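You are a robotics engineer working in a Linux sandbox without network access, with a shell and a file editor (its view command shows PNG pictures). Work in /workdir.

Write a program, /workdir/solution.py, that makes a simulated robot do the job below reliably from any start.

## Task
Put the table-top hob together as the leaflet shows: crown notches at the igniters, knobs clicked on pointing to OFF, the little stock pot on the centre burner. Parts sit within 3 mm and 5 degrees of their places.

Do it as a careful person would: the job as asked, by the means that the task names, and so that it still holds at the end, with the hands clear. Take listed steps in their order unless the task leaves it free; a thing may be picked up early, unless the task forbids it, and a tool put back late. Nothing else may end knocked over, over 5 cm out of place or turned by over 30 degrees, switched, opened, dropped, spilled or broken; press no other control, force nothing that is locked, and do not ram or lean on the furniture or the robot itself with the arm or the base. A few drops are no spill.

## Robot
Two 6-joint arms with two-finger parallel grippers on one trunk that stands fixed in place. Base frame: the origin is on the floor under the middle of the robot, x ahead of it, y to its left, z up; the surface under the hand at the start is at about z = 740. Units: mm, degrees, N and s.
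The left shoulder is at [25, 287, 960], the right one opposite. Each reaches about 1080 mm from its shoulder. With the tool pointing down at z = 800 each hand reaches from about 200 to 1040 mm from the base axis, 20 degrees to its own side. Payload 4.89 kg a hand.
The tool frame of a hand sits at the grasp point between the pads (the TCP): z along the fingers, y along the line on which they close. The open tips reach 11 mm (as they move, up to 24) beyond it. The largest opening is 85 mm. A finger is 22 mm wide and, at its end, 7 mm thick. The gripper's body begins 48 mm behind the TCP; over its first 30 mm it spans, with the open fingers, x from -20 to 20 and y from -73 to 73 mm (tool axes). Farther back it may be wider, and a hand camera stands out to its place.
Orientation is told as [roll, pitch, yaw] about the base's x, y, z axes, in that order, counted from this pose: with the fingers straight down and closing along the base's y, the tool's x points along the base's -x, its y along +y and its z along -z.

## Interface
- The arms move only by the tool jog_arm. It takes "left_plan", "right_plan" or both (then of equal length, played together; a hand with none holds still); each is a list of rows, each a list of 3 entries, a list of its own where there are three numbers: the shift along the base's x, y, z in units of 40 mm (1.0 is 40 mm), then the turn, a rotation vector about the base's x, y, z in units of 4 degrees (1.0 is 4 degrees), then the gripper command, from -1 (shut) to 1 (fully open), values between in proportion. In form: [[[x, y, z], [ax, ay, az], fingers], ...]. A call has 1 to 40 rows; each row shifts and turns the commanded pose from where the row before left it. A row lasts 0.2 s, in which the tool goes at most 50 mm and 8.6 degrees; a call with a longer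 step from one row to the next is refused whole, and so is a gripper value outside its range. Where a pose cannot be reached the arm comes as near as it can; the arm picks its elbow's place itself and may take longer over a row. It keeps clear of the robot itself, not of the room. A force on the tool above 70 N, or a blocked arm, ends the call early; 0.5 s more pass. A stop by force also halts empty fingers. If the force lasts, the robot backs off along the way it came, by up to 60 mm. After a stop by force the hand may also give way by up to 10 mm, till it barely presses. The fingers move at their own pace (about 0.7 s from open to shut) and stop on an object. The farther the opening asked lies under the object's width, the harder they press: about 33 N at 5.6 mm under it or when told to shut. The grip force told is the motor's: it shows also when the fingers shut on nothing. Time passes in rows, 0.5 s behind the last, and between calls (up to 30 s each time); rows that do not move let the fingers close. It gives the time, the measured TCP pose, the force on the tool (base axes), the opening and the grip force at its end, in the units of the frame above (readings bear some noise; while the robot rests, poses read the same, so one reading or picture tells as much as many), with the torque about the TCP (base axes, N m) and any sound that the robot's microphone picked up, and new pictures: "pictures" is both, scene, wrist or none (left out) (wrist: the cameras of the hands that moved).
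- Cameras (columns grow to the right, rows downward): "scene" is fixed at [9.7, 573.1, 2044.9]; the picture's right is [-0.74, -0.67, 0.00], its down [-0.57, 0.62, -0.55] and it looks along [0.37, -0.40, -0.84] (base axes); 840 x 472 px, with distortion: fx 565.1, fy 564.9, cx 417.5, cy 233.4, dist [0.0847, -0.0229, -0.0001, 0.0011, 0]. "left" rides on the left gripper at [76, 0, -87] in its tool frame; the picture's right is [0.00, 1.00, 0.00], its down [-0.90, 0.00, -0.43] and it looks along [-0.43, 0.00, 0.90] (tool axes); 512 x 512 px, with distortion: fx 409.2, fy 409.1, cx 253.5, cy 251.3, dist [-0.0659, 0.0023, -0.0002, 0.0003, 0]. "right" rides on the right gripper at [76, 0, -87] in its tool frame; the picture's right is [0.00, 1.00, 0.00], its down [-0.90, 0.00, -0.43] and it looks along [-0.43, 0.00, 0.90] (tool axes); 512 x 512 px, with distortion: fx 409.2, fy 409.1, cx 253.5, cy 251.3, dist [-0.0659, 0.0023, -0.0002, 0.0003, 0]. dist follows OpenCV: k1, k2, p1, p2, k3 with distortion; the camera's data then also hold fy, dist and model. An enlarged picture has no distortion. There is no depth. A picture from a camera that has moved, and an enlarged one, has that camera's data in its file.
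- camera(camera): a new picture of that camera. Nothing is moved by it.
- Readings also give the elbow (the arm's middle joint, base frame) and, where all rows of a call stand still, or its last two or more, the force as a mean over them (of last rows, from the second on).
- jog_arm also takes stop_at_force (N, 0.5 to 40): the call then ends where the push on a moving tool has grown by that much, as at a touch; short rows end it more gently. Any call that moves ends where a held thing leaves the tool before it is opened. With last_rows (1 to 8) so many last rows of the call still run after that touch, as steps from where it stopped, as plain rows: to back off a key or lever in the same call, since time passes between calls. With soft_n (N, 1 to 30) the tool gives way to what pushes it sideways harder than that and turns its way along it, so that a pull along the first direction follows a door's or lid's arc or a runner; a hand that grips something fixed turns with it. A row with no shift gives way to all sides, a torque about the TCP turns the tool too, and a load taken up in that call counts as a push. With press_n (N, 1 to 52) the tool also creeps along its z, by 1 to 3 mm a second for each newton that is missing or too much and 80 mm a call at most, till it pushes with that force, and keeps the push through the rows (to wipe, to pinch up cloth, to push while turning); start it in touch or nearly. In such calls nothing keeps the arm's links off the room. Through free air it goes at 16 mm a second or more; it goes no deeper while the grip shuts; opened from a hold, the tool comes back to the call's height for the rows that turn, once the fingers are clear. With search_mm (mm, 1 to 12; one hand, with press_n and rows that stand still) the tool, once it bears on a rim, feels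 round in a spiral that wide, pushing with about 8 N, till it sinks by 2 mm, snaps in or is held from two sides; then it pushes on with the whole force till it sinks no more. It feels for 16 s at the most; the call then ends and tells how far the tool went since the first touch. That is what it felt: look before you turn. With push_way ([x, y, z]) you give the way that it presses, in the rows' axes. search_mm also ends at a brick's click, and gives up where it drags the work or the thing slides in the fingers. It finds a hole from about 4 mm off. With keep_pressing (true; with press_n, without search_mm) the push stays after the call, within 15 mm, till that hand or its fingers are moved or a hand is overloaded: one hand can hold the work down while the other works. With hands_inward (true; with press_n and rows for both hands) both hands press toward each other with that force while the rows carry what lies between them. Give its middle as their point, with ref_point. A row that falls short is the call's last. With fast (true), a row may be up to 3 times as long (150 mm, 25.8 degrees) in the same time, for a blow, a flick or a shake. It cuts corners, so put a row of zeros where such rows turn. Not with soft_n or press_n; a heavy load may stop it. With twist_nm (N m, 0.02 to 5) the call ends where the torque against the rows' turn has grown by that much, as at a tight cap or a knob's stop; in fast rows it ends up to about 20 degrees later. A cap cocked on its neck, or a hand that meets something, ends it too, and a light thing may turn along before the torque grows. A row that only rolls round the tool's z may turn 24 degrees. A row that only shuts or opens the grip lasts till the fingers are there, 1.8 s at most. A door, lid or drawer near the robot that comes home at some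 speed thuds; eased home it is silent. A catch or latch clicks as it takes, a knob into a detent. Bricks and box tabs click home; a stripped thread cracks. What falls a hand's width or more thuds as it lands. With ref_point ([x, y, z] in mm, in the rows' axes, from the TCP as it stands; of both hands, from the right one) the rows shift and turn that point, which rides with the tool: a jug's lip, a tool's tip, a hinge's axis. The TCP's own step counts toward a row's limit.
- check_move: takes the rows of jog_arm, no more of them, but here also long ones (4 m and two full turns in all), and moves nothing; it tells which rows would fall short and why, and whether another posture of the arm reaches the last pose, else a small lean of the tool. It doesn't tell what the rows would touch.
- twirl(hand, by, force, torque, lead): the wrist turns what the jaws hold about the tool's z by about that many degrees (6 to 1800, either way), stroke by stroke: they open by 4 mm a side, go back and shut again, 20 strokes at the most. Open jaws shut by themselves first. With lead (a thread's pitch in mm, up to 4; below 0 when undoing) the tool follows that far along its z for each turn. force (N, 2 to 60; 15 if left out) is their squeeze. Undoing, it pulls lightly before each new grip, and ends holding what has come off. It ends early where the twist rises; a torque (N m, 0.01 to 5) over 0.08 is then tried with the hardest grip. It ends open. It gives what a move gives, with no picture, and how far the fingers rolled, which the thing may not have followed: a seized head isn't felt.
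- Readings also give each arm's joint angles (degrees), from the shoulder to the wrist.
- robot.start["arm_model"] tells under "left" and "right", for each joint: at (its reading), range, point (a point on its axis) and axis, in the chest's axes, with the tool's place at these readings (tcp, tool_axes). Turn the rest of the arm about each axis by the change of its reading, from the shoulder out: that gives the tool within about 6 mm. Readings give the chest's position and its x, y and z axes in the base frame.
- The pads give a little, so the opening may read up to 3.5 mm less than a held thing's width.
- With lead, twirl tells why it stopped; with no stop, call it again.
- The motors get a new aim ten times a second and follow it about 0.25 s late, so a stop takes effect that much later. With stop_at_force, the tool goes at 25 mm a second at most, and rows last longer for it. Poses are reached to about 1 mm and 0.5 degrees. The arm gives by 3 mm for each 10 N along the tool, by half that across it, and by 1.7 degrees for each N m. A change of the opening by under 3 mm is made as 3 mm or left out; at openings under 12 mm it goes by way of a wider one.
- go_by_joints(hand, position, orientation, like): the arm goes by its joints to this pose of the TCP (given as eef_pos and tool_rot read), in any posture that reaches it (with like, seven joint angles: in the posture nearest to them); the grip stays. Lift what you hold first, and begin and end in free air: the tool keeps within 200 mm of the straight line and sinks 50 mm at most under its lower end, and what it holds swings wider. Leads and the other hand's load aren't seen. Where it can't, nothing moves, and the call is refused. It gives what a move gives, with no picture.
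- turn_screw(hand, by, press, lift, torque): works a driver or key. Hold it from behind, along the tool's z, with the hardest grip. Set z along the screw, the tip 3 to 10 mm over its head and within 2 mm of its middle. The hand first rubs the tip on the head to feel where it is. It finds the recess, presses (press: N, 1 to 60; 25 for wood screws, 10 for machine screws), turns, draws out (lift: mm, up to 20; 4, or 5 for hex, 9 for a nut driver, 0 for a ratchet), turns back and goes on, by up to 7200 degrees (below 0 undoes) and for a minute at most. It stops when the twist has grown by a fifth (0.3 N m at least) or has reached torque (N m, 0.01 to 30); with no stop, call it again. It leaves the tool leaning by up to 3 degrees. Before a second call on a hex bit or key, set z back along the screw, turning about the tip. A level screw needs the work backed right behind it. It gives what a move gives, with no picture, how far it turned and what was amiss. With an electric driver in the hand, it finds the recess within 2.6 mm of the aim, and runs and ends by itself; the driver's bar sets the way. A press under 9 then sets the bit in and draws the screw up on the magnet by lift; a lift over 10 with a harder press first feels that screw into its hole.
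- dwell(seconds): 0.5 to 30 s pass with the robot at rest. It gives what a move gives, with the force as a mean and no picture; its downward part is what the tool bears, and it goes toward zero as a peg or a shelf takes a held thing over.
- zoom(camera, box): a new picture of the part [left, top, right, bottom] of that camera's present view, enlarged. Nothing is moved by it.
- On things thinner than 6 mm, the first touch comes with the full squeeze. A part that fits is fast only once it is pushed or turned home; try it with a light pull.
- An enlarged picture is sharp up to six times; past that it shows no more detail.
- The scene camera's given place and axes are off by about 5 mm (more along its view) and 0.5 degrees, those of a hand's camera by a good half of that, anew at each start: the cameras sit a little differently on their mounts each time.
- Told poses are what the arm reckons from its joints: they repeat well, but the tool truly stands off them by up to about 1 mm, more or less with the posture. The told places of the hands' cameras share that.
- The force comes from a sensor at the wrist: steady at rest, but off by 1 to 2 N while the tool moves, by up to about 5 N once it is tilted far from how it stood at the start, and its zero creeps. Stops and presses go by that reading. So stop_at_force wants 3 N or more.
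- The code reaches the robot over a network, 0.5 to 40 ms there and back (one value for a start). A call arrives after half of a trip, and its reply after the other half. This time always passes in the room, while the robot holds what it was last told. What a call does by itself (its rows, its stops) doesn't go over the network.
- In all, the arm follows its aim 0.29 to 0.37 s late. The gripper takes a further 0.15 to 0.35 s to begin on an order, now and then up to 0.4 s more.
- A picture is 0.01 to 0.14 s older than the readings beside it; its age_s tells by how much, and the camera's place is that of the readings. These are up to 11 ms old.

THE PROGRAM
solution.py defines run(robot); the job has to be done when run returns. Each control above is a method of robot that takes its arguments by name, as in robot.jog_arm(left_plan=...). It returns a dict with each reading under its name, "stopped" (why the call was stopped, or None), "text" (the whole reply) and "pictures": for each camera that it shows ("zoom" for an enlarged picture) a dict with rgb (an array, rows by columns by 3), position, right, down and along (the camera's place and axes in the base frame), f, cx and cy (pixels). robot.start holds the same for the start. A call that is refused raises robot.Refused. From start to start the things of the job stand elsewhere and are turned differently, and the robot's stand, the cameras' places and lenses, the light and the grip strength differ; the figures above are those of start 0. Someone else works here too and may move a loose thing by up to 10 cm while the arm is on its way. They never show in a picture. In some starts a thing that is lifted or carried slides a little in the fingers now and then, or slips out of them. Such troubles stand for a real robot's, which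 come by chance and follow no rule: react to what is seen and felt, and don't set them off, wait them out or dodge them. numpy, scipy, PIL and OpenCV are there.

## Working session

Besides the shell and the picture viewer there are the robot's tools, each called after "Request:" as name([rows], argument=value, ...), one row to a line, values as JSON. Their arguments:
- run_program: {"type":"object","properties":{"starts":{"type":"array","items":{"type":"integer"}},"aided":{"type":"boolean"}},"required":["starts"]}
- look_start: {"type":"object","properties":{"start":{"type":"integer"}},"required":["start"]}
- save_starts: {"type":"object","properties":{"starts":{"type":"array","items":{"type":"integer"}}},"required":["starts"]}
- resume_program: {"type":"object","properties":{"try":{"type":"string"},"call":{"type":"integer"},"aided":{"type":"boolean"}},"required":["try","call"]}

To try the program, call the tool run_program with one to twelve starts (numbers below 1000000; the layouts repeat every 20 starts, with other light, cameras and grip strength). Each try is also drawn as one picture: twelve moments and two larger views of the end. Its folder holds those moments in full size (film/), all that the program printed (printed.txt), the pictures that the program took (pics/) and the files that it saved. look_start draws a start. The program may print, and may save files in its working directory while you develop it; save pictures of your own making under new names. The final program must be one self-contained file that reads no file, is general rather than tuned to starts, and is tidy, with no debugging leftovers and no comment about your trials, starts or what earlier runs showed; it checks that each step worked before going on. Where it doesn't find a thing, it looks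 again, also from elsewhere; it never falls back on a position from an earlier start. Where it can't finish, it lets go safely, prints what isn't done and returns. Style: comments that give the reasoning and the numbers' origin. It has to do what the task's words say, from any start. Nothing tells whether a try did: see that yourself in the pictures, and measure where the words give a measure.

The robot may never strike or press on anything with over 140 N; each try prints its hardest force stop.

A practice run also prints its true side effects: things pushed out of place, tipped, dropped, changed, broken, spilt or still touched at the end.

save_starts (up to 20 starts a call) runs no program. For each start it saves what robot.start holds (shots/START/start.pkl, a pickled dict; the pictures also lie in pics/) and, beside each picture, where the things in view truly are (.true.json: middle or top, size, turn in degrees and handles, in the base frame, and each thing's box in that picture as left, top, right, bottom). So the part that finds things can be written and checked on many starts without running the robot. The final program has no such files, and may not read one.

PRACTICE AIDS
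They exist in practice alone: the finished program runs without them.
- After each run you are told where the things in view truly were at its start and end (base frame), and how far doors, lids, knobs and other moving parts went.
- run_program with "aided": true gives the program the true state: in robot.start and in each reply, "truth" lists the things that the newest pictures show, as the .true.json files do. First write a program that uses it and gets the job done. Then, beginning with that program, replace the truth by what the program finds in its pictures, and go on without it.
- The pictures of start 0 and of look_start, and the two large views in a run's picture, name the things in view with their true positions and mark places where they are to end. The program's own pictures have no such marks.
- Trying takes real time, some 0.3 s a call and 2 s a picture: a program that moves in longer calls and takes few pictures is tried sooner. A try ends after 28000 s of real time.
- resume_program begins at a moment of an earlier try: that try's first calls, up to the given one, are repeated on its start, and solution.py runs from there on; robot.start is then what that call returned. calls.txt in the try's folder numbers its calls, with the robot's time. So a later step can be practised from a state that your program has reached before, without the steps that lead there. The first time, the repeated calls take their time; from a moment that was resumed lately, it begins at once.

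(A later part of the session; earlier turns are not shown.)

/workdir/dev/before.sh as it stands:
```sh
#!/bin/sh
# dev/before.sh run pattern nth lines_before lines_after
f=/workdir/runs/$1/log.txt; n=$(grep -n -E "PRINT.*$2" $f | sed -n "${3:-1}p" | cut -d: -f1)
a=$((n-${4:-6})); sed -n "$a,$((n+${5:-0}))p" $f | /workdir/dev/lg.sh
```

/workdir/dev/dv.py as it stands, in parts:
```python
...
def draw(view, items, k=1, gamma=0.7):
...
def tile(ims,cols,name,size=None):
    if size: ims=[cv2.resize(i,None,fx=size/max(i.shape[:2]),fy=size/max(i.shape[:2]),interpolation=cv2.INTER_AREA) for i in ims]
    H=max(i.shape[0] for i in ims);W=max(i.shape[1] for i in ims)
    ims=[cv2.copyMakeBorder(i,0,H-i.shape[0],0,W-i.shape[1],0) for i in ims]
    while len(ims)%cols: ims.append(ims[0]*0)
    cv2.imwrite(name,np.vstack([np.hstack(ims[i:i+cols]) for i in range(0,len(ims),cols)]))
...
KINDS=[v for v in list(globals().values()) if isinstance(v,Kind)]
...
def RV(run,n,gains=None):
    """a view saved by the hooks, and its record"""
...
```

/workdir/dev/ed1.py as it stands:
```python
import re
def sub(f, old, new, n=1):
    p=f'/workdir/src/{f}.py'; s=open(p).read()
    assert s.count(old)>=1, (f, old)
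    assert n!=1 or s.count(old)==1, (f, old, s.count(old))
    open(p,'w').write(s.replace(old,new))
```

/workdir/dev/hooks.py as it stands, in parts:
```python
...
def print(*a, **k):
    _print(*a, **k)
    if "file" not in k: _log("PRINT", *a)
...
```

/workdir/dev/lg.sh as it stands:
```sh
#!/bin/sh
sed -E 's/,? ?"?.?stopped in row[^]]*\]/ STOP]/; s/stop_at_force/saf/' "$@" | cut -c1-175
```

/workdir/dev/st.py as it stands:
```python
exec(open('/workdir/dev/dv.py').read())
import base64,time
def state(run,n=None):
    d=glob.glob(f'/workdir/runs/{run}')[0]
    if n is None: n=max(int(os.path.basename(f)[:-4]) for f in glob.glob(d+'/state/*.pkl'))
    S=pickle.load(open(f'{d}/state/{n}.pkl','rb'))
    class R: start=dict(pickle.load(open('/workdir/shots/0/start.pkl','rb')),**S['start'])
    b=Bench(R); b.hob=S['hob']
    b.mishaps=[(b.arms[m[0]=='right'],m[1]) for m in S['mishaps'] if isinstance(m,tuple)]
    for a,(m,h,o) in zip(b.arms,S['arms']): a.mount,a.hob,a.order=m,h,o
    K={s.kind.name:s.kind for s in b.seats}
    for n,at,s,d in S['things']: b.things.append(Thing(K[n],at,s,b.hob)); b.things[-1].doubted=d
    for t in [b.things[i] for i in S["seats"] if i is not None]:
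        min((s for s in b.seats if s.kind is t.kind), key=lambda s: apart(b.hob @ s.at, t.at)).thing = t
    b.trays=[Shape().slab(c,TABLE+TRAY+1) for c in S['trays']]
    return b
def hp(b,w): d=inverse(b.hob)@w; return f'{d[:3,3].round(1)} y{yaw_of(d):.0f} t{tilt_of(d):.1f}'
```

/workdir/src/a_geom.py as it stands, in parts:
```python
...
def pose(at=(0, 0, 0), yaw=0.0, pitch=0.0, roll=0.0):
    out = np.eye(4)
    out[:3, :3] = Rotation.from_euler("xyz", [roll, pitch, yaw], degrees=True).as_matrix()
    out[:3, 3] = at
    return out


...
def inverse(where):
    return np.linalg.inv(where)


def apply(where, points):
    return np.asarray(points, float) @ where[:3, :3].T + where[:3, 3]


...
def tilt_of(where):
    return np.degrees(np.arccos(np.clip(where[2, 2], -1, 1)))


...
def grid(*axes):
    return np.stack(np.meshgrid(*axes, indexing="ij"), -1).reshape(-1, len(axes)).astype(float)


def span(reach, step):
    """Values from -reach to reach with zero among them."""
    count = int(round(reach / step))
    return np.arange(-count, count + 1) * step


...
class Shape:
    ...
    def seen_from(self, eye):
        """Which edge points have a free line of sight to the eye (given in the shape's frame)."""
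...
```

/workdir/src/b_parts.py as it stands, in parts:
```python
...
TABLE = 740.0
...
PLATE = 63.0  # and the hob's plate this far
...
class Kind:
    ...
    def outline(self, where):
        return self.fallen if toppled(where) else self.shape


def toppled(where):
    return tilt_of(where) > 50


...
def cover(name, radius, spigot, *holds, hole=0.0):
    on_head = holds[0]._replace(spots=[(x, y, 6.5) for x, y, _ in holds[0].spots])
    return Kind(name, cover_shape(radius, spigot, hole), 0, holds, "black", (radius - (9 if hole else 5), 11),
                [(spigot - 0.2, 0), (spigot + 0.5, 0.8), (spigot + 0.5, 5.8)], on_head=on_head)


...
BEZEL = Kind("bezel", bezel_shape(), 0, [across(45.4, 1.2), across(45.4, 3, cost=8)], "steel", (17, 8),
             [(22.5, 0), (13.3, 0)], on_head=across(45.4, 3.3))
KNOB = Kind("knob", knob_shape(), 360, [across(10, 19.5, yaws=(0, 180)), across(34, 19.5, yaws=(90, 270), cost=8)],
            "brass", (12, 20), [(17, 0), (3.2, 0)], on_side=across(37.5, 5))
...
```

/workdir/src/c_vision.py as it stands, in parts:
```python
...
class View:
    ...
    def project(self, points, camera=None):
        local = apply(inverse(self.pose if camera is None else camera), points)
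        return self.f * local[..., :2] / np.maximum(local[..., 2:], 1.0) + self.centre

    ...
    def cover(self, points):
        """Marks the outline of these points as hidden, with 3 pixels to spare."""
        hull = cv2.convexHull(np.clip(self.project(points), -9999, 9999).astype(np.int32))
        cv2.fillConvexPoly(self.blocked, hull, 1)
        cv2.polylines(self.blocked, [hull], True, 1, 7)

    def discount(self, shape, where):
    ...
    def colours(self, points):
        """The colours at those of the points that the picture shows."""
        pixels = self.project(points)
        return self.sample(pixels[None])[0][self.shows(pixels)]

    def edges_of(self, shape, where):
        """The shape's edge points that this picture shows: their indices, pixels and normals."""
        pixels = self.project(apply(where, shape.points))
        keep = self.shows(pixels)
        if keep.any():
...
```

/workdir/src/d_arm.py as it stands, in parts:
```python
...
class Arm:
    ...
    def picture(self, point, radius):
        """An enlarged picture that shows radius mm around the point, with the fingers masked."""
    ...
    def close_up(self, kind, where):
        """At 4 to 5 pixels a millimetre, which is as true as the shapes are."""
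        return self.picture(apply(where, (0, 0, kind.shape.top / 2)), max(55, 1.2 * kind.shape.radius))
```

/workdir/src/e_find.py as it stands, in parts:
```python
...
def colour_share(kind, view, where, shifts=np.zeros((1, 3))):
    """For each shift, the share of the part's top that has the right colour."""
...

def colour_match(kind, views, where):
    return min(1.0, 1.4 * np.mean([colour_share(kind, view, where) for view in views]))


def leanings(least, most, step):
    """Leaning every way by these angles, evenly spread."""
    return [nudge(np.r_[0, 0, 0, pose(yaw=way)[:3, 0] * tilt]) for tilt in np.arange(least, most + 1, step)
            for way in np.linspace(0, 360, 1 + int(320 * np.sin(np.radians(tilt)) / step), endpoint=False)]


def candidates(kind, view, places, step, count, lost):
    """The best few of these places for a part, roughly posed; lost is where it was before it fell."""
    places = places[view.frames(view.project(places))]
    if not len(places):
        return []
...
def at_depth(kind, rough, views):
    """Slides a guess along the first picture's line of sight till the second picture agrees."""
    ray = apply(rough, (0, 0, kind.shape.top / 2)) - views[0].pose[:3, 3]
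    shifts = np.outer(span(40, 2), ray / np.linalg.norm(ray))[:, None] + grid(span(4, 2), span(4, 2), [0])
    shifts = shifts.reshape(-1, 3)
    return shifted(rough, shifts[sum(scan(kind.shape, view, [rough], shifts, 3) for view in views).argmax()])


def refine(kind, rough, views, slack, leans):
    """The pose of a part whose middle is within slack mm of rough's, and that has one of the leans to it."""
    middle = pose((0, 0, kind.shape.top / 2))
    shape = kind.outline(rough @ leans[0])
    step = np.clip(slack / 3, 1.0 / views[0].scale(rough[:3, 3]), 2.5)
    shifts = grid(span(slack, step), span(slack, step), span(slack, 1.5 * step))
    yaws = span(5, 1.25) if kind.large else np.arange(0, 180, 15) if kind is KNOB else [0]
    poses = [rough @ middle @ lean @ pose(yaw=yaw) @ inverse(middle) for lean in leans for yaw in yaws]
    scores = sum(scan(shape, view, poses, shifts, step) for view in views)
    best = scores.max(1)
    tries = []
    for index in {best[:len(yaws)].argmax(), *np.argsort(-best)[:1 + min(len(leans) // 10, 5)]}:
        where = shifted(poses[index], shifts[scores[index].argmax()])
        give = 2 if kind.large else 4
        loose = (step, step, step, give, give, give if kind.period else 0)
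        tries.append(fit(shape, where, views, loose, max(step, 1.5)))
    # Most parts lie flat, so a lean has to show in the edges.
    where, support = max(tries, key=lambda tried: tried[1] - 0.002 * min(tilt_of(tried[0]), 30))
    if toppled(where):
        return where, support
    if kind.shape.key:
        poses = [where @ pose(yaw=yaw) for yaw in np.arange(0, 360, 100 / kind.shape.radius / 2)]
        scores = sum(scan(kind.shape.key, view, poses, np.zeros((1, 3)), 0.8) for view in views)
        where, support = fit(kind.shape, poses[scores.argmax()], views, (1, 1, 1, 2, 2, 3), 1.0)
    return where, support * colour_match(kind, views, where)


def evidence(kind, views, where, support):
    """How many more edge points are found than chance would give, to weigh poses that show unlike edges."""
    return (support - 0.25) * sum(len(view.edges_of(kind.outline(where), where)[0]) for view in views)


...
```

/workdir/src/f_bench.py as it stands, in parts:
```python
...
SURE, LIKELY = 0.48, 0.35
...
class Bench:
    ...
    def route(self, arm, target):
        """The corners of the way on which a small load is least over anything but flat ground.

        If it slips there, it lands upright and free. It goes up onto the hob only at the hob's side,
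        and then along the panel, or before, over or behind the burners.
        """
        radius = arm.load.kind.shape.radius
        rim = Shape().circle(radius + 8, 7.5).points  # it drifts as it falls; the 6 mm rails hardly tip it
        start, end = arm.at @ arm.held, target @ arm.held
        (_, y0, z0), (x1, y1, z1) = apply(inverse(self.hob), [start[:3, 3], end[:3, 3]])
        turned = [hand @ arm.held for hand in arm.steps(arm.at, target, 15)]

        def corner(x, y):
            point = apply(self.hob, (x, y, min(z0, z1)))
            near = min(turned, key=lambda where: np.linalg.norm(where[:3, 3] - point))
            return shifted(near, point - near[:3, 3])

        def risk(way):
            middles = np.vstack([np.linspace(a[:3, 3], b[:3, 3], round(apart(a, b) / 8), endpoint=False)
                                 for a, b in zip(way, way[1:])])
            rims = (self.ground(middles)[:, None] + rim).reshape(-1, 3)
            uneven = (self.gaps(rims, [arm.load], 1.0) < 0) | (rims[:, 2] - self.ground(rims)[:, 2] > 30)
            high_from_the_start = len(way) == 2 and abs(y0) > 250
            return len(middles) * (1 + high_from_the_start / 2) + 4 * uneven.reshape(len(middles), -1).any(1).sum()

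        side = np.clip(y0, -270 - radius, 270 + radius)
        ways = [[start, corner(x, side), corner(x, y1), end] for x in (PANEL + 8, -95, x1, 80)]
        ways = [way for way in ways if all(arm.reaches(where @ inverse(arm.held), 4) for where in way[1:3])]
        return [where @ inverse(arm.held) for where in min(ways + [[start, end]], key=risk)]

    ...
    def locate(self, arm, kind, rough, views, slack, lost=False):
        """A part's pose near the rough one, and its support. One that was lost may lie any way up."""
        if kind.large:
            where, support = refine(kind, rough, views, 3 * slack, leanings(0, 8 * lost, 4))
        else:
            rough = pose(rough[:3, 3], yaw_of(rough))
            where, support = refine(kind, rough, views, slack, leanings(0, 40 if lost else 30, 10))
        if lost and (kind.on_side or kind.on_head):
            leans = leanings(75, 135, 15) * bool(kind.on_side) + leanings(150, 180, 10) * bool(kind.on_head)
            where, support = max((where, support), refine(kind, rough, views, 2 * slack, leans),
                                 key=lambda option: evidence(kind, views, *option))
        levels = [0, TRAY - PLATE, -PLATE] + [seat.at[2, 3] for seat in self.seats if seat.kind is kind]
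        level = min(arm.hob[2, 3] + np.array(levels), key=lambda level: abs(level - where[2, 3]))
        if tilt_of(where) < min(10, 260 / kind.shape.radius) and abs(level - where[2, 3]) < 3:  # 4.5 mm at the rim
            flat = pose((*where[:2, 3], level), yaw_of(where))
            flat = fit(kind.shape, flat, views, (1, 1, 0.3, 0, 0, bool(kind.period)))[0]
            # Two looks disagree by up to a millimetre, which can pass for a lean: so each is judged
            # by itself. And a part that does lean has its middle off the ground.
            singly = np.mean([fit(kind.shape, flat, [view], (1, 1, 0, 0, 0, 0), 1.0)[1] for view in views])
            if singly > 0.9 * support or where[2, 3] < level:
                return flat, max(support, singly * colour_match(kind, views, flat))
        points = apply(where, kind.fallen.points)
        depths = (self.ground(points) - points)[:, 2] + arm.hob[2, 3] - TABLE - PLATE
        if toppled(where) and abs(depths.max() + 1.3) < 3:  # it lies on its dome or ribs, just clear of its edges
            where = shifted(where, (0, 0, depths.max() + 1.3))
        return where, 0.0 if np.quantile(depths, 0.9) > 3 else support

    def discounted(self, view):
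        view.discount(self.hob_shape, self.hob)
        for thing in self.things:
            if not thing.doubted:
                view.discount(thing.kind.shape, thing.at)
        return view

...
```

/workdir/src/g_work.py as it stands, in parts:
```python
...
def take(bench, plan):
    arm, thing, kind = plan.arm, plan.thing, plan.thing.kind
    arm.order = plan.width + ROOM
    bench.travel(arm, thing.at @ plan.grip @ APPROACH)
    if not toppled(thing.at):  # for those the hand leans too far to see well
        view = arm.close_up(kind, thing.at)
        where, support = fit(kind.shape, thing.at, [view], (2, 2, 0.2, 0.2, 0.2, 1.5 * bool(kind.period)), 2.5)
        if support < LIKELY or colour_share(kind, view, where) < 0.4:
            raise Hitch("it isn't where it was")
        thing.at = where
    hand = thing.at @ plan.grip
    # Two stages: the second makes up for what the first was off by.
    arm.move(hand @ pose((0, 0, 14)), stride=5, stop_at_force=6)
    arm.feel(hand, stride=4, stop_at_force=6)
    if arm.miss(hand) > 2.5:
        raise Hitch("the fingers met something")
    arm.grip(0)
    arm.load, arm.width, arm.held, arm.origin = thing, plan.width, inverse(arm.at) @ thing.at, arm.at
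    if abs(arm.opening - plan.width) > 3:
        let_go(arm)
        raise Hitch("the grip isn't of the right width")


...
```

```bash
cd /workdir && awk -F'[][ ]' '$2>=493 && $2<=680' runs/027_start75/log.txt | grep -vE "cand|survey|route|genexpr|jog" | grep -E "PLAN|FOUND|take|PRINT|INJ|RESULT|s0.[4-9]" | sh dev/lg.sh | cut -c1-165 | head -40; echo; awk -F'[][ ]' '$2>=635 && $2<=683' runs/027_start73/log.txt | grep -E "SURVEY|refine" | grep -E "SURVEY|s0.[3-9]" | cut -c1-150 | head -30
```

```text
[493 952s] PRINT left bezel: injected: the held thing left the tool
[500 960s]   refine bezel [496, 500] [-134.54 -275.28  -63.26] y0.0 t0.1 -> [-136.49 -276.84  -56.51] y1.5 t19.4 s0.46 e105
[500 960s]   refine bezel [496, 500] [-137.36 -275.1   -57.32] y0.0 t0.1 -> [-136.48 -277.02  -56.77] y-1.6 t20.8 s0.49 e117
[502 960s]   FOUND bezel [-136.48 -277.02  -56.77] y-1.6 t20.8 s0.49
[502 960s] PLAN left bezel -> left bezel right [-152.05 -531.3   -64.15] y0.0 t0.1 grip [ 0.   0.  22.9] y0.0 t0.0 turn 15 merit 19.3 cpu 4.5
[504 971s]   fit take [504] [-151.4  -531.12  -63.63] y0.0 t0.1 d [0.65 0.18 0.52] [-0.  -0.1  0. ] s0.59
[513 993s]   fit sight_seat [513] [-145.35  167.14    0.  ] y-0.0 t0.0 d [-0.35  0.14  0.  ] [-0.  0. -0.] s0.65
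[524 1014s]   refine bezel [522, 524] [-145.16  167.22    0.89] y14.7 t0.1 -> [-144.77  167.17   -0.1 ] y14.6 t1.8 s0.58 e166
[524 1014s] RESULT left bezel [ 0.13 -0.06 -0.21] y14.6 t0.1 s0.59 None
[524 1014s] PLAN middle bezel -> middle bezel right [ -18.42 -400.57  -54.64] y0.1 t0.1 grip [ 0.   0.  22.9] y30.0 t0.0 turn 0 merit 13.5 cpu 4.1
[527 1024s]   fit take [527] [ -18.48 -400.37  -54.22] y0.1 t0.1 d [-0.07  0.2   0.42] [-0.1 -0.1  0. ] s0.64
[536 1043s]   fit sight_seat [536] [-145.2     0.13    0.01] y-0.0 t0.0 d [-0.2   0.13  0.01] [-0.  0. -0.] s0.64
[547 1063s]   refine bezel [545, 547] [-145.02    0.13    0.65] y-0.2 t0.1 -> [-144.68    0.01   -0.17] y-0.1 t1.6 s0.61 e181
[547 1063s] RESULT middle bezel [ 0.25  0.27 -0.26] y-0.1 t0.1 s0.61 None
[547 1063s] PLAN right bezel -> relay left [-136.48 -277.02  -56.77] y-1.6 t20.8 grip [-0.   -7.42 24.33] y-90.0 t20.0 turn 0 merit 4.4 cpu 36.9
[551 1107s]   fit take [551] [-136.61 -277.68  -56.1 ] y-1.5 t21.0 d [-0.11 -0.86  0.39] [-0.2 -0.3 -0. ] s0.32
[552 1110s] PRINT right bezel: it isn't where it was
[560 1125s]   refine bezel [556, 560] [-136.45 -275.59  -63.26] y0.0 t0.1 -> [-136.58 -276.58  -56.37] y-0.9 t19.2 s0.42 e80
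[560 1125s]   refine bezel [556, 560] [-136.79 -275.59  -61.29] y0.0 t0.1 -> [-136.58 -276.58  -56.37] y-0.9 t19.2 s0.42 e80
[667 1285s]   FOUND bezel [-136.58 -276.58  -56.37] y-0.9 t19.2 s0.42
[667 1285s] PLAN right bezel -> relay right [-136.58 -276.58  -56.37] y-0.9 t19.2 grip [-0.   -7.42 24.33] y90.0 t20.0 turn -45 merit 5.3 cpu 41.0
[670 1327s]   fit take [670] [-136.65 -276.15  -56.06] y-0.9 t19.3 d [-0.07  0.3   0.43] [-0.1 -0.1  0. ] s0.74
[671 1329s] PRINT right bezel: it isn't where it was

[635 1290s] SURVEY [-137. -242.   51.] (150.0, 420, 0) ['knob']
[642 1298s]   refine knob [638, 642] [-144.51 -277.25  -62.65] y90.1 t0.1 -> [-144.07 -278.25  -57.65] y87.2 t4.2 s0.32 e25
[642 1298s]   refine knob [638, 642] [-144.51 -277.25  -62.65] y90.1 t0.1 -> [-144.3  -281.76  -40.71] y-102.5 t101.2 s0.32 e23
[642 1298s]   refine knob [638, 642] [-143.16 -275.7   -40.85] y90.1 t0.1 -> [-142.85 -274.73  -47.69] y90.3 t19.7 s0.32 e28
[642 1298s]   refine knob [638, 642] [-143.16 -275.7   -40.85] y90.1 t0.1 -> [-144.38 -280.07  -39.75] y-142.9 t91.4 s0.35 e40
[643 1298s]   refine knob [639, 643] [-149.58 -267.23  -32.66] y30.1 t0.1 -> [-141.45 -279.53  -12.54] y102.4 t95.6 s0.31 e25
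[643 1298s]   refine knob [639, 643] [-145.34 -267.18  -68.36] y30.1 t0.1 -> [-145.84 -268.84  -61.14] y-84.0 t4.9 s0.30 e22
[643 1298s]   refine knob [639, 643] [-145.34 -267.18  -68.36] y30.1 t0.1 -> [-144.4  -280.25  -41.59] y166.5 t95.1 s0.39 e54
[644 1298s]   refine knob [640, 644] [ -19.75 -174.55    0.5 ] y90.1 t0.1 -> [  -6.2  -174.5    20.42] y155.0 t107.0 s0.30 e11
[644 1298s]   refine knob [640, 644] [ -13.18 -170.92  -10.48] y90.1 t0.1 -> [  -5.42 -162.54   13.69] y-142.7 t107.5 s0.31 e15
[644 1298s] SURVEY [  0. 400. -54.] (220, 420, 0) ['knob']
[652 1345s]   refine knob [648, 652] [ 21.29 257.2   36.29] y30.1 t0.1 -> [ 20.86 250.47  49.71] y177.6 t111.9 s0.33 e26
[654 1345s]   refine knob [650, 654] [-132.41  199.91   30.  ] y150.1 t0.1 -> [-131.45  200.66   45.88] y-77.1 t101.5 s0.35 e18
[654 1345s]   refine knob [650, 654] [-136.04  187.21   11.12] y150.1 t0.1 -> [-138.24  186.74   18.11] y-110.4 t101.9 s0.36 e20
[654 1345s] SURVEY [250. 400. -54.] (220, 420, 0) ['knob']
[662 1389s]   refine knob [658, 662] [ 40.09 247.29   0.27] y0.1 t0.1 -> [ 30.92 236.21   4.48] y164.9 t106.6 s0.33 e16
[663 1389s]   refine knob [659, 663] [ 64.94 233.55 -35.  ] y0.1 t0.1 -> [ 52.31 228.95 -16.2 ] y175.9 t116.4 s0.31 e16
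[663 1389s] SURVEY [240. 100. -54.] (220, 420, 0) ['knob']
[671 1433s]   refine knob [667, 671] [107.35 117.39  15.5 ] y90.1 t0.1 -> [ 90.91 107.16  19.37] y-117.4 t101.8 s0.33 e20
[672 1433s] SURVEY [ 260. -300.  -54.] (220, 420, 0) ['knob']
[680 1480s]   refine knob [676, 680] [  77.13 -102.67   15.62] y0.1 t0.1 -> [ 81.55 -83.76  25.28] y58.4 t120.1 s0.50 e31
[680 1480s]   refine knob [676, 680] [ 70.16 -88.99 -10.79] y0.1 t0.1 -> [ 65.17 -68.13  -1.61] y39.2 t120.0 s0.47 e35
[681 1480s]   refine knob [677, 681] [  92.1  -120.12   45.66] y0.1 t0.1 -> [  80.51 -109.62   70.59] y90.1 t118.3 s0.34 e12
[681 1480s]   refine knob [677, 681] [  89.66 -106.3    25.79] y0.1 t0.1 -> [ 91.03 -97.86  49.98] y56.0 t119.9 s0.41 e15
[682 1480s]   refine knob [678, 682] [ 72.15 -92.68   0.6 ] y0.1 t0.1 -> [ 65.33 -80.32  19.3 ] y96.4 t120.0 s0.50 e34
[682 1480s]   refine knob [678, 682] [ 75.27 -96.65   3.9 ] y0.1 t0.1 -> [ 68.86 -82.72  23.51] y102.1 t119.8 s0.48 e30
```

```bash
cd /workdir && cat > /tmp/a.py <<'E'
exec(open('/workdir/dev/dv.py').read())
ims=[draw(RV('027_start73',n),[],1,.7) for n in (637,638,642,682)]+[draw(RV('027_start75',n),[],1,.7) for n in (496,500,551,670)]
tile(ims,4,'/tmp/a.png',420)
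E
python3 /tmp/a.py
```

```text
(no output)
```

View /tmp/a.png

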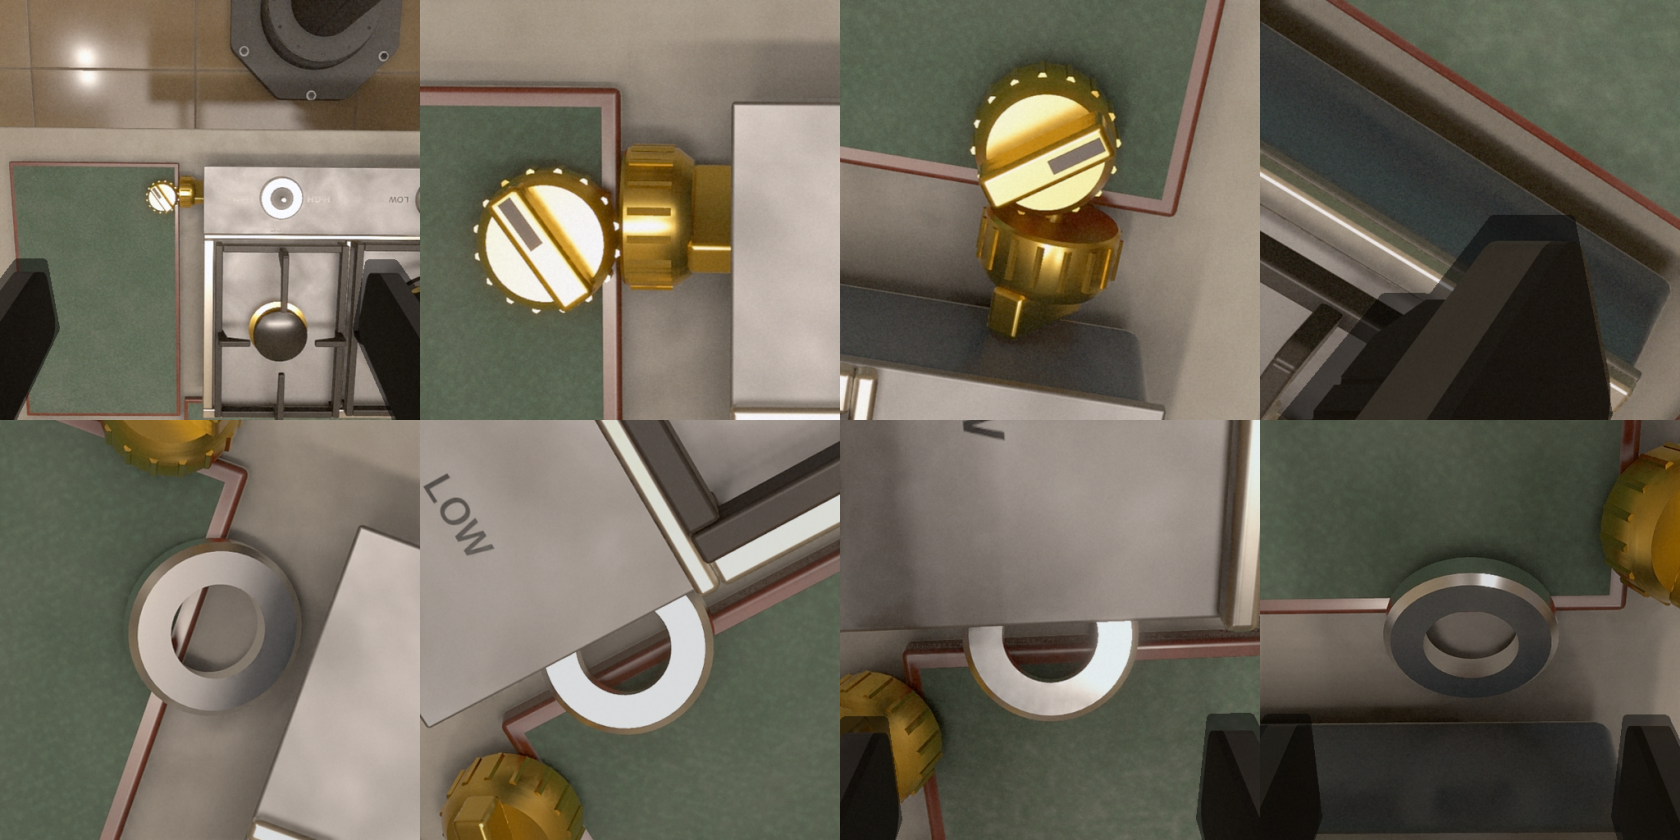

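```bash
cd /workdir && for r in 66 70 72 74; do sh dev/before.sh 027_start$r "right width" 1 7 0 | cut -c1-150; grep -A22 "PRINT.*right width" runs/027_start$r/log.txt | grep -m1 FOUND; echo; done; cat dev/reloc.py
```

```text
[948 2789s] PLAN left bezel -> left bezel right [ -80.47 -544.01  -63.12] y0.2 t0.1 grip [ 0.   0.  22.9] y0.0 t0.0 turn 15 merit 19.4 cpu 7.7
[951 2808s]   jog right 5 {'saf': 10} [ -80.35 -544.47   20.63] y0.5 t0.1 F [-0.4, 0.2, 0.1] w 56.4 []
[952 2808s]   fit take [952] [ -80.75 -544.13  -62.97] y0.2 t0.1 d [-0.29 -0.12  0.15] [ 0.   0.1 -0. ] s0.60
[953 2811s]   jog right 13 {'saf': 6} [ -80.04 -544.33  -26.47] y0.0 t0.2 F [-0.1, -0.1, -0.1] w 56.4 []
[954 2813s]   jog right 7 {'saf': 6} [ -81.33 -544.32  -40.27] y0.0 t0.2 F [0.1, -0.2, 0.2] w 56.4 []
[955 2815s]   jog right 2 {} [ -81.03 -544.22  -39.47] y0.1 t0.4 F [-0.5, 1.2, 2.4] w 0.0 []
[956 2816s]   jog right 2 {} [ -80.93 -544.32  -39.17] y0.1 t0.3 F [-0.3, 0.5, 3.7] w 6.0 []
[958 2821s] PRINT left bezel: the grip isn't of the right width
[967 2829s]   FOUND bezel [-170.2  -529.74  -63.5 ] y0.2 t0.1 s0.64

[512 970s] PLAN right bezel -> right bezel right [ -64.26 -311.18  -54.34] y0.0 t0.1 grip [ 0.   0.  22.9] y60.0 t0.0 turn -15 merit 16.2 cpu 3.2
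[514 982s]   jog right 11 {'saf': 10} [ -64.06 -311.66   28.  ] y60.0 t0.2 F [-0.6, 0.4, 1.2] w 56.4 []
[515 982s]   fit take [515] [ -64.68 -310.87  -53.95] y0.0 t0.1 d [-0.42  0.3   0.38] [-0.1 -0.   0. ] s0.66
[516 986s]   jog right 13 {'saf': 6} [ -64.58 -310.71  -16.9 ] y60.0 t0.2 F [-0.3, 0.2, 1.5] w 56.4 []
[517 988s]   jog right 7 {'saf': 6} [ -64.48 -310.7   -30.7 ] y60.0 t0.2 F [0.2, 0.6, 1.5] w 56.4 []
[518 989s]   jog right 2 {} [ -64.49 -310.6   -30.5 ] y60.0 t0.1 F [0.2, -0.1, 3.1] w 0.0 []
[519 991s]   jog right 2 {} [ -64.69 -310.1   -30.1 ] y60.0 t0.2 F [-1.3, 1.2, 4.7] w 6.8 []
[521 996s] PRINT right bezel: the grip isn't of the right width
[530 1005s]   FOUND bezel [ -66.62 -382.45  -54.01] y0.1 t0.1 s0.60

[215 321s] RESULT big crown [-1.2  -1.    0.12] y-0.9 t0.5 s0.84 None
[215 321s] PLAN inner crown -> inner crown left [116.35 414.45 -55.01] y0.1 t0.1 grip [ 0.    0.   33.74] y30.0 t0.0 turn 0 merit 17.4 cpu 1.0
[217 328s]   fit take [217] [117.34 415.24 -54.67] y0.1 t0.5 d [0.99 0.78 0.35] [-0.4  0.4  0. ] s0.46
[218 331s]   jog left 13 {'saf': 6} [117.89 415.46  -6.62] y30.3 t0.3 F [0.3, -0.3, 0.6] w 43.9 []
[219 333s]   jog left 7 {'saf': 6} [118.3  415.56 -21.02] y29.8 t0.8 F [-0.1, -0.3, 0.8] w 43.9 []
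[220 335s]   jog left 2 {} [118.3  415.46 -21.02] y29.8 t0.7 F [-0.4, -0.3, 0.3] w 0.0 []
[221 336s]   jog left 2 {} [118.3  415.46 -20.92] y29.8 t0.7 F [-0.2, 0.0, 0.7] w 6.0 []
[223 341s] PRINT inner crown: the grip isn't of the right width
[230 347s]   FOUND inner crown [ 98.61 375.22 -53.52] y-0.1 t0.1 s0.72

[245 394s] PLAN small crown -> small crown right [ 106.01 -520.88  -63.02] y2.8 t0.1 grip [ 0.    0.   33.47] y-15.0 t0.0 turn 0 merit 15.4 cpu 0.7
[247 408s]   jog right 18 {'saf': 10} [ 105.91 -521.05   31.18] y-12.6 t0.2 F [-0.1, 0.5, 0.3] w 54.4 []
[248 408s]   fit take [248] [ 106.23 -520.84  -63.25] y3.2 t0.1 d [ 0.22  0.03 -0.23] [0.  0.1 0.4] s0.72
[249 411s]   jog right 13 {'saf': 6} [ 106.11 -520.8   -15.92] y-11.6 t0.2 F [-0.1, 0.0, 0.1] w 54.4 []
[250 413s]   jog right 7 {'saf': 6} [ 106.03 -520.88  -29.92] y-11.6 t0.2 F [-0.1, 0.4, 0.7] w 54.4 []
[251 415s]   jog right 2 {} [ 106.13 -520.98  -29.92] y-11.6 t0.2 F [-0.5, 0.5, 0.2] w 0.0 []
[252 417s]   jog right 2 {} [ 106.13 -520.98  -29.92] y-11.6 t0.2 F [-0.7, 0.4, 0.6] w 6.0 []
[254 421s] PRINT small crown: the grip isn't of the right width
[263 430s]   FOUND small crown [ 186.74 -552.62  -63.34] y-3.4 t0.1 s0.83

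exec(open('/workdir/dev/st.py').read())
import multiprocessing as mp
K={k.name:k for k in KINDS}
def job(run):
    b=state(run); st=int(run.split('start')[1])%20; out=[]
    for l in open(f'/workdir/runs/{run}/log.txt'):
        if 'PLAN' in l: break
        m=re.search(r'refine (.*?) \[(\d+), (\d+)\] \[(.*?)\] y(\S+) t',l)
        if not m: continue
        kind=K[m[1]]; V=[RV(f'/workdir/runs/{run}',int(n)) for n in m.group(2,3)]
        for v in V: v.discount(b.hob_shape,b.hob)
        r=b.hob@pose([float(x) for x in m[4].split()],float(m[5])); r=pose(r[:3,3],yaw_of(r))
        arm=b.arms[V[0].r['side']=='right']
        w,s=b.locate(arm,kind,r,V,5)
        d=min((c-w[:3,3] for n,c,y in TRUTH[st] if n==kind.name),key=np.linalg.norm,default=np.full(3,99.))
        out.append((run,kind.name,m.group(2,3),s,tilt_of(w),d))
    return out
if __name__=='__main__':
    runs=[os.path.basename(d) for p in sys.argv[2:] for d in glob.glob(f'/workdir/runs/{p}_*')]
    R=sum(mp.Pool(2).map(job,runs),[])
    pickle.dump(R,open(sys.argv[1],'wb'))
    for k in K:
        T=[r for r in R if r[1]==k and np.linalg.norm(r[5])<6]; F=[r for r in R if r[1]==k and np.linalg.norm(r[5])>=6]
        if not T: continue
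        s=np.array([r[3] for r in T]); d=np.array([r[5] for r in T])
        print(f'{k:14s} n{len(T):3d} true min {s.min():.2f} med {np.median(s):.2f} tilted {sum(r[4]>0.5 for r in T)} err rms {np.sqrt((d**2).mean(0))} | false n{len(F)} top', np.sort([r[3] for r in F])[::-1][:4])
```

```bash
cd /workdir && cat > /tmp/e.py <<'E'
exec(open('/workdir/dev/ed1.py').read())
sub('c_vision','''        hull = cv2.convexHull(np.clip(self.project(points), -9999, 9999).astype(np.int32))
        cv2.fillConvexPoly(self.blocked, hull, 1)
        cv2.polylines(self.blocked, [hull], True, 1, 7)
''','''        pixels = self.project(points)
        pixels = pixels[(np.abs(pixels) < 30000).all(1)]  # the rest are beside or behind the camera
        if len(pixels):
            hull = cv2.convexHull(pixels.astype(np.int32))
            cv2.fillConvexPoly(self.blocked, hull, 1)
            cv2.polylines(self.blocked, [hull], True, 1, 7)
''')
sub('d_arm','''        return self.picture(apply(where, (0, 0, kind.shape.top / 2)), max(55, 1.2 * kind.shape.radius))
''','''        view = self.picture(apply(where, (0, 0, kind.shape.top / 2)), max(55, 1.2 * kind.shape.radius))
        if apply(where, kind.shape.points)[:, 2].max() < TABLE + PLATE - 5:  # the hob may hide some of it
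            view.cover(apply(self.hob, grid(np.linspace(-177.5, 112, 9), span(250, 25), [0])))
        return view
''')
sub('e_find','''def colour_match(kind, views, where):
    return min(1.0, 1.4 * np.mean([colour_share(kind, view, where) for view in views]))
''','''def colour_match(kind, views, where):
    """1 if most of the part has the right colour. Out of level, only brass does: the rest mirror the room."""
    if toppled(where):
        where = where @ pose((0, 0, kind.shape.top / 2 - kind.skin[0, 2]))  # its top can't be seen
    share = np.mean([colour_share(kind, view, where) for view in views])
    return np.clip(1.4 * share, 0.85 * (tilt_of(where) > 10 and kind.colour != "brass"), 1.0)


def exposure(kind, views, where):
    """1 if the pictures could show enough of a part in this pose for its support to mean something."""
    shape = kind.outline(where)
    whole = sum(shape.seen_from(apply(inverse(where), view.pose[:3, 3])).sum() for view in views)
    return min(1.0, sum(len(view.edges_of(shape, where)[0]) for view in views) / (0.45 * whole + 1))
''')
sub('e_find','''    if toppled(where):
        return where, support
    if kind.shape.key:
''','''    if kind.shape.key and not toppled(where):
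''')
sub('e_find','''    return where, support * colour_match(kind, views, where)
''','''    return where, support * colour_match(kind, views, where) * exposure(kind, views, where)
''')
sub('e_find','''    if toppled(where):
        where = where @ pose((0, 0, kind.shape.top / 2 - kind.skin[0, 2]))''','''    if kind.colour and toppled(where):
        where = where @ pose((0, 0, kind.shape.top / 2 - kind.skin[0, 2]))''')
sub('f_bench','''                return flat, max(support, singly * colour_match(kind, views, flat))
''','''                return flat, max(support, singly * colour_match(kind, views, flat) * exposure(kind, views, flat))
''')
sub('g_work','''        if support < LIKELY or colour_share(kind, view, where) < 0.4:
''','''        if support < LIKELY or colour_match(kind, [view], where) < 0.55:
''')
sub('f_bench','''        side = np.clip(y0, -270 - radius, 270 + radius)
''','''        side = np.clip(y0, -290 - radius, 290 + radius)  # 40 mm off the hob's wall, which would hem it in
''')
E
python3 /tmp/e.py; grep -n "colour_share\|colour_match" src/*.py | cut -c1-140
cat > /tmp/a.py <<'E'
exec(open('/workdir/dev/st.py').read())
K={k.name:k for k in KINDS}
def test(run,n,kind,vs,rough,lost=True):
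    b=state(run,n); V=[RV(run,k) for k in vs]; arm=b.arms[V[0].r['side']=='right']
    r=b.hob@pose(rough); r=pose(r[:3,3],90)
    for t in b.things:
        if t.doubted: pass
    for v in V:
        if apply(r,kind.shape.points)[:,2].max()<TABLE+PLATE-5: v.cover(apply(arm.hob,grid(np.linspace(-177.5,112,9),span(250,25),[0])))
        b.discounted(v)
    for rr in (r,at_depth(kind,r,V)):
        w,s=b.locate(arm,kind,rr,V,5,lost); print(run,vs,hp(b,w),f's{s:.2f} e{evidence(kind,V,w,s):.0f} x{exposure(kind,V,w):.2f} c{colour_match(kind,V,w):.2f}')
    return [draw(v,[(kind.outline(w),w)]) for v in V]
ims=test('027_start73',635,KNOB,(638,642),(-144.5,-277.3,-62.6))
test('027_start73',635,KNOB,(639,643),(-149.58,-267.23,-32.66))
test('027_start73',635,KNOB,(678,682),(72.15,-92.68,0.6))
test('027_start73',635,KNOB,(676,680),(77.13,-102.67,15.62))
ims+=test('027_start75',493,BEZEL,(496,500),(-134.5,-275.3,-63.3))
tile(ims,4,'/tmp/a.png',420)
E
python3 /tmp/a.py
```

```text
src/e_find.py:21:def colour_share(kind, view, where, shifts=np.zeros((1, 3))):
src/e_find.py:32:def colour_match(kind, views, where):
src/e_find.py:36:    share = np.mean([colour_share(kind, view, where) for view in views])
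src/e_find.py:61:    shares = colour_share(kind, view, poses[0], places - middle)
src/e_find.py:107:    return where, support * colour_match(kind, views, where) * exposure(kind, views, where)
src/f_bench.py:258:                return flat, max(support, singly * colour_match(kind, views, flat) * exposure(kind, views, flat))
src/g_work.py:167:        if support < LIKELY or colour_match(kind, [view], where) < 0.55:
027_start73 (638, 642) [-156.3 -269.4  -60.2] y141 t73.0 s0.00 e-92 x1.00 c1.00
027_start73 (638, 642) [-156.4 -278.9  -45. ] y123 t76.6 s0.33 e28 x1.00 c1.00
027_start73 (639, 643) [-130.5 -267.8  -24.5] y138 t104.5 s0.30 e19 x1.00 c1.00
027_start73 (639, 643) [-144.5 -279.9  -42.4] y129 t93.7 s0.38 e51 x1.00 c1.00
027_start73 (678, 682) [ 71.9 -74.8  10.5] y112 t120.8 s0.00 e-29 x0.60 c0.74
027_start73 (678, 682) [ 77.8 -89.6  35.9] y-154 t121.2 s0.15 e-9 x0.54 c0.73
027_start73 (676, 680) [ 72.7 -95.7  46.7] y-169 t121.9 s0.13 e-12 x0.55 c0.73
027_start73 (676, 680) [ 77.6 -76.4  13.4] y94 t120.3 s0.00 e-30 x0.65 c0.74
027_start75 (496, 500) [-136.5 -276.8  -56.3] y88 t18.9 s0.55 e116 x1.00 c1.00
027_start75 (496, 500) [-136.5 -276.8  -56.3] y91 t18.9 s0.55 e117 x1.00 c1.00
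```

View /tmp/a.png

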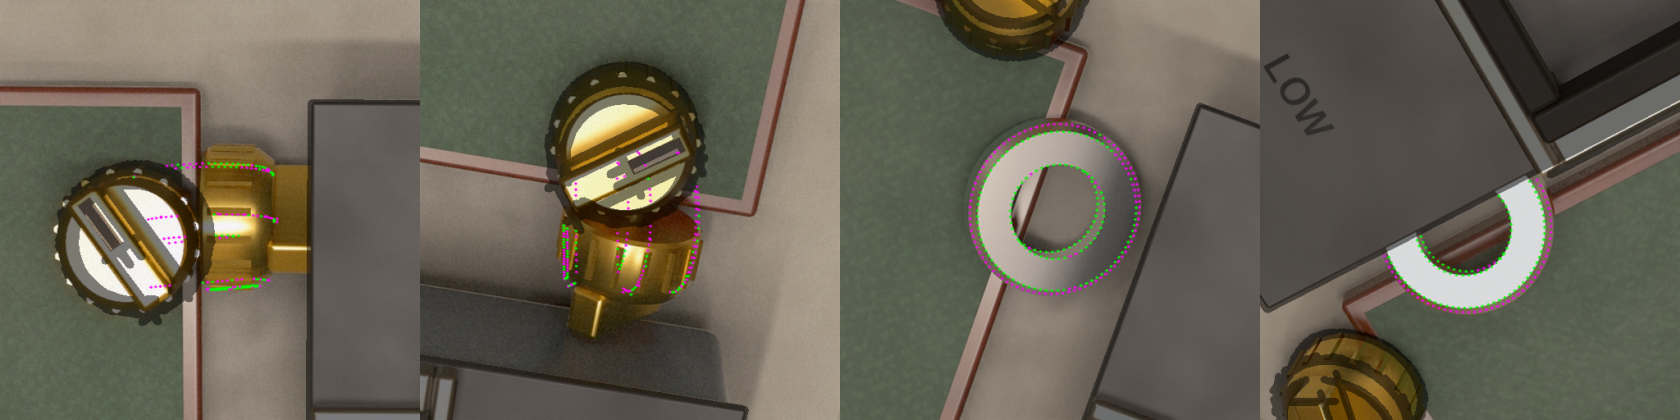

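```bash
cd /workdir && cat > /tmp/a.py <<'E'
exec(open('/workdir/dev/st.py').read())
run='027_start73'; b=state(run,635); V=[RV(run,k) for k in (639,643)]; arm=b.arms[V[0].r['side']=='right']
r=b.hob@pose((-149.58,-267.23,-32.66),90); r=pose(r[:3,3],90)
for v in V:
    v.cover(apply(arm.hob,grid(np.linspace(-177.5,112,9),span(250,25),[0]))); b.discounted(v)
w,s=b.locate(arm,KNOB,at_depth(KNOB,r,V),V,5,True); print(hp(b,w),s,(inverse(b.hob)@w)[:3,:3])
ims=[draw(v,[(KNOB.fallen,w)],2.2)[200:950,200:950] for v in V]
tile(ims,2,'/tmp/a.png')
E
python3 /tmp/a.py; grep -h "FOUND knob.* t\(9\|1[01]\)[0-9]\." runs/02[3-6]*/log.txt | head
```

```text
[-155.5 -261.7  -62. ] y157 t73.8 0.0 [[-0.23 -0.29  0.93]
 [ 0.22 -0.95 -0.24]
 [ 0.95  0.15  0.28]]
[9 1367s]   FOUND knob [-106.   -303.45  -36.84] y-30.0 t90.0 s0.61
```

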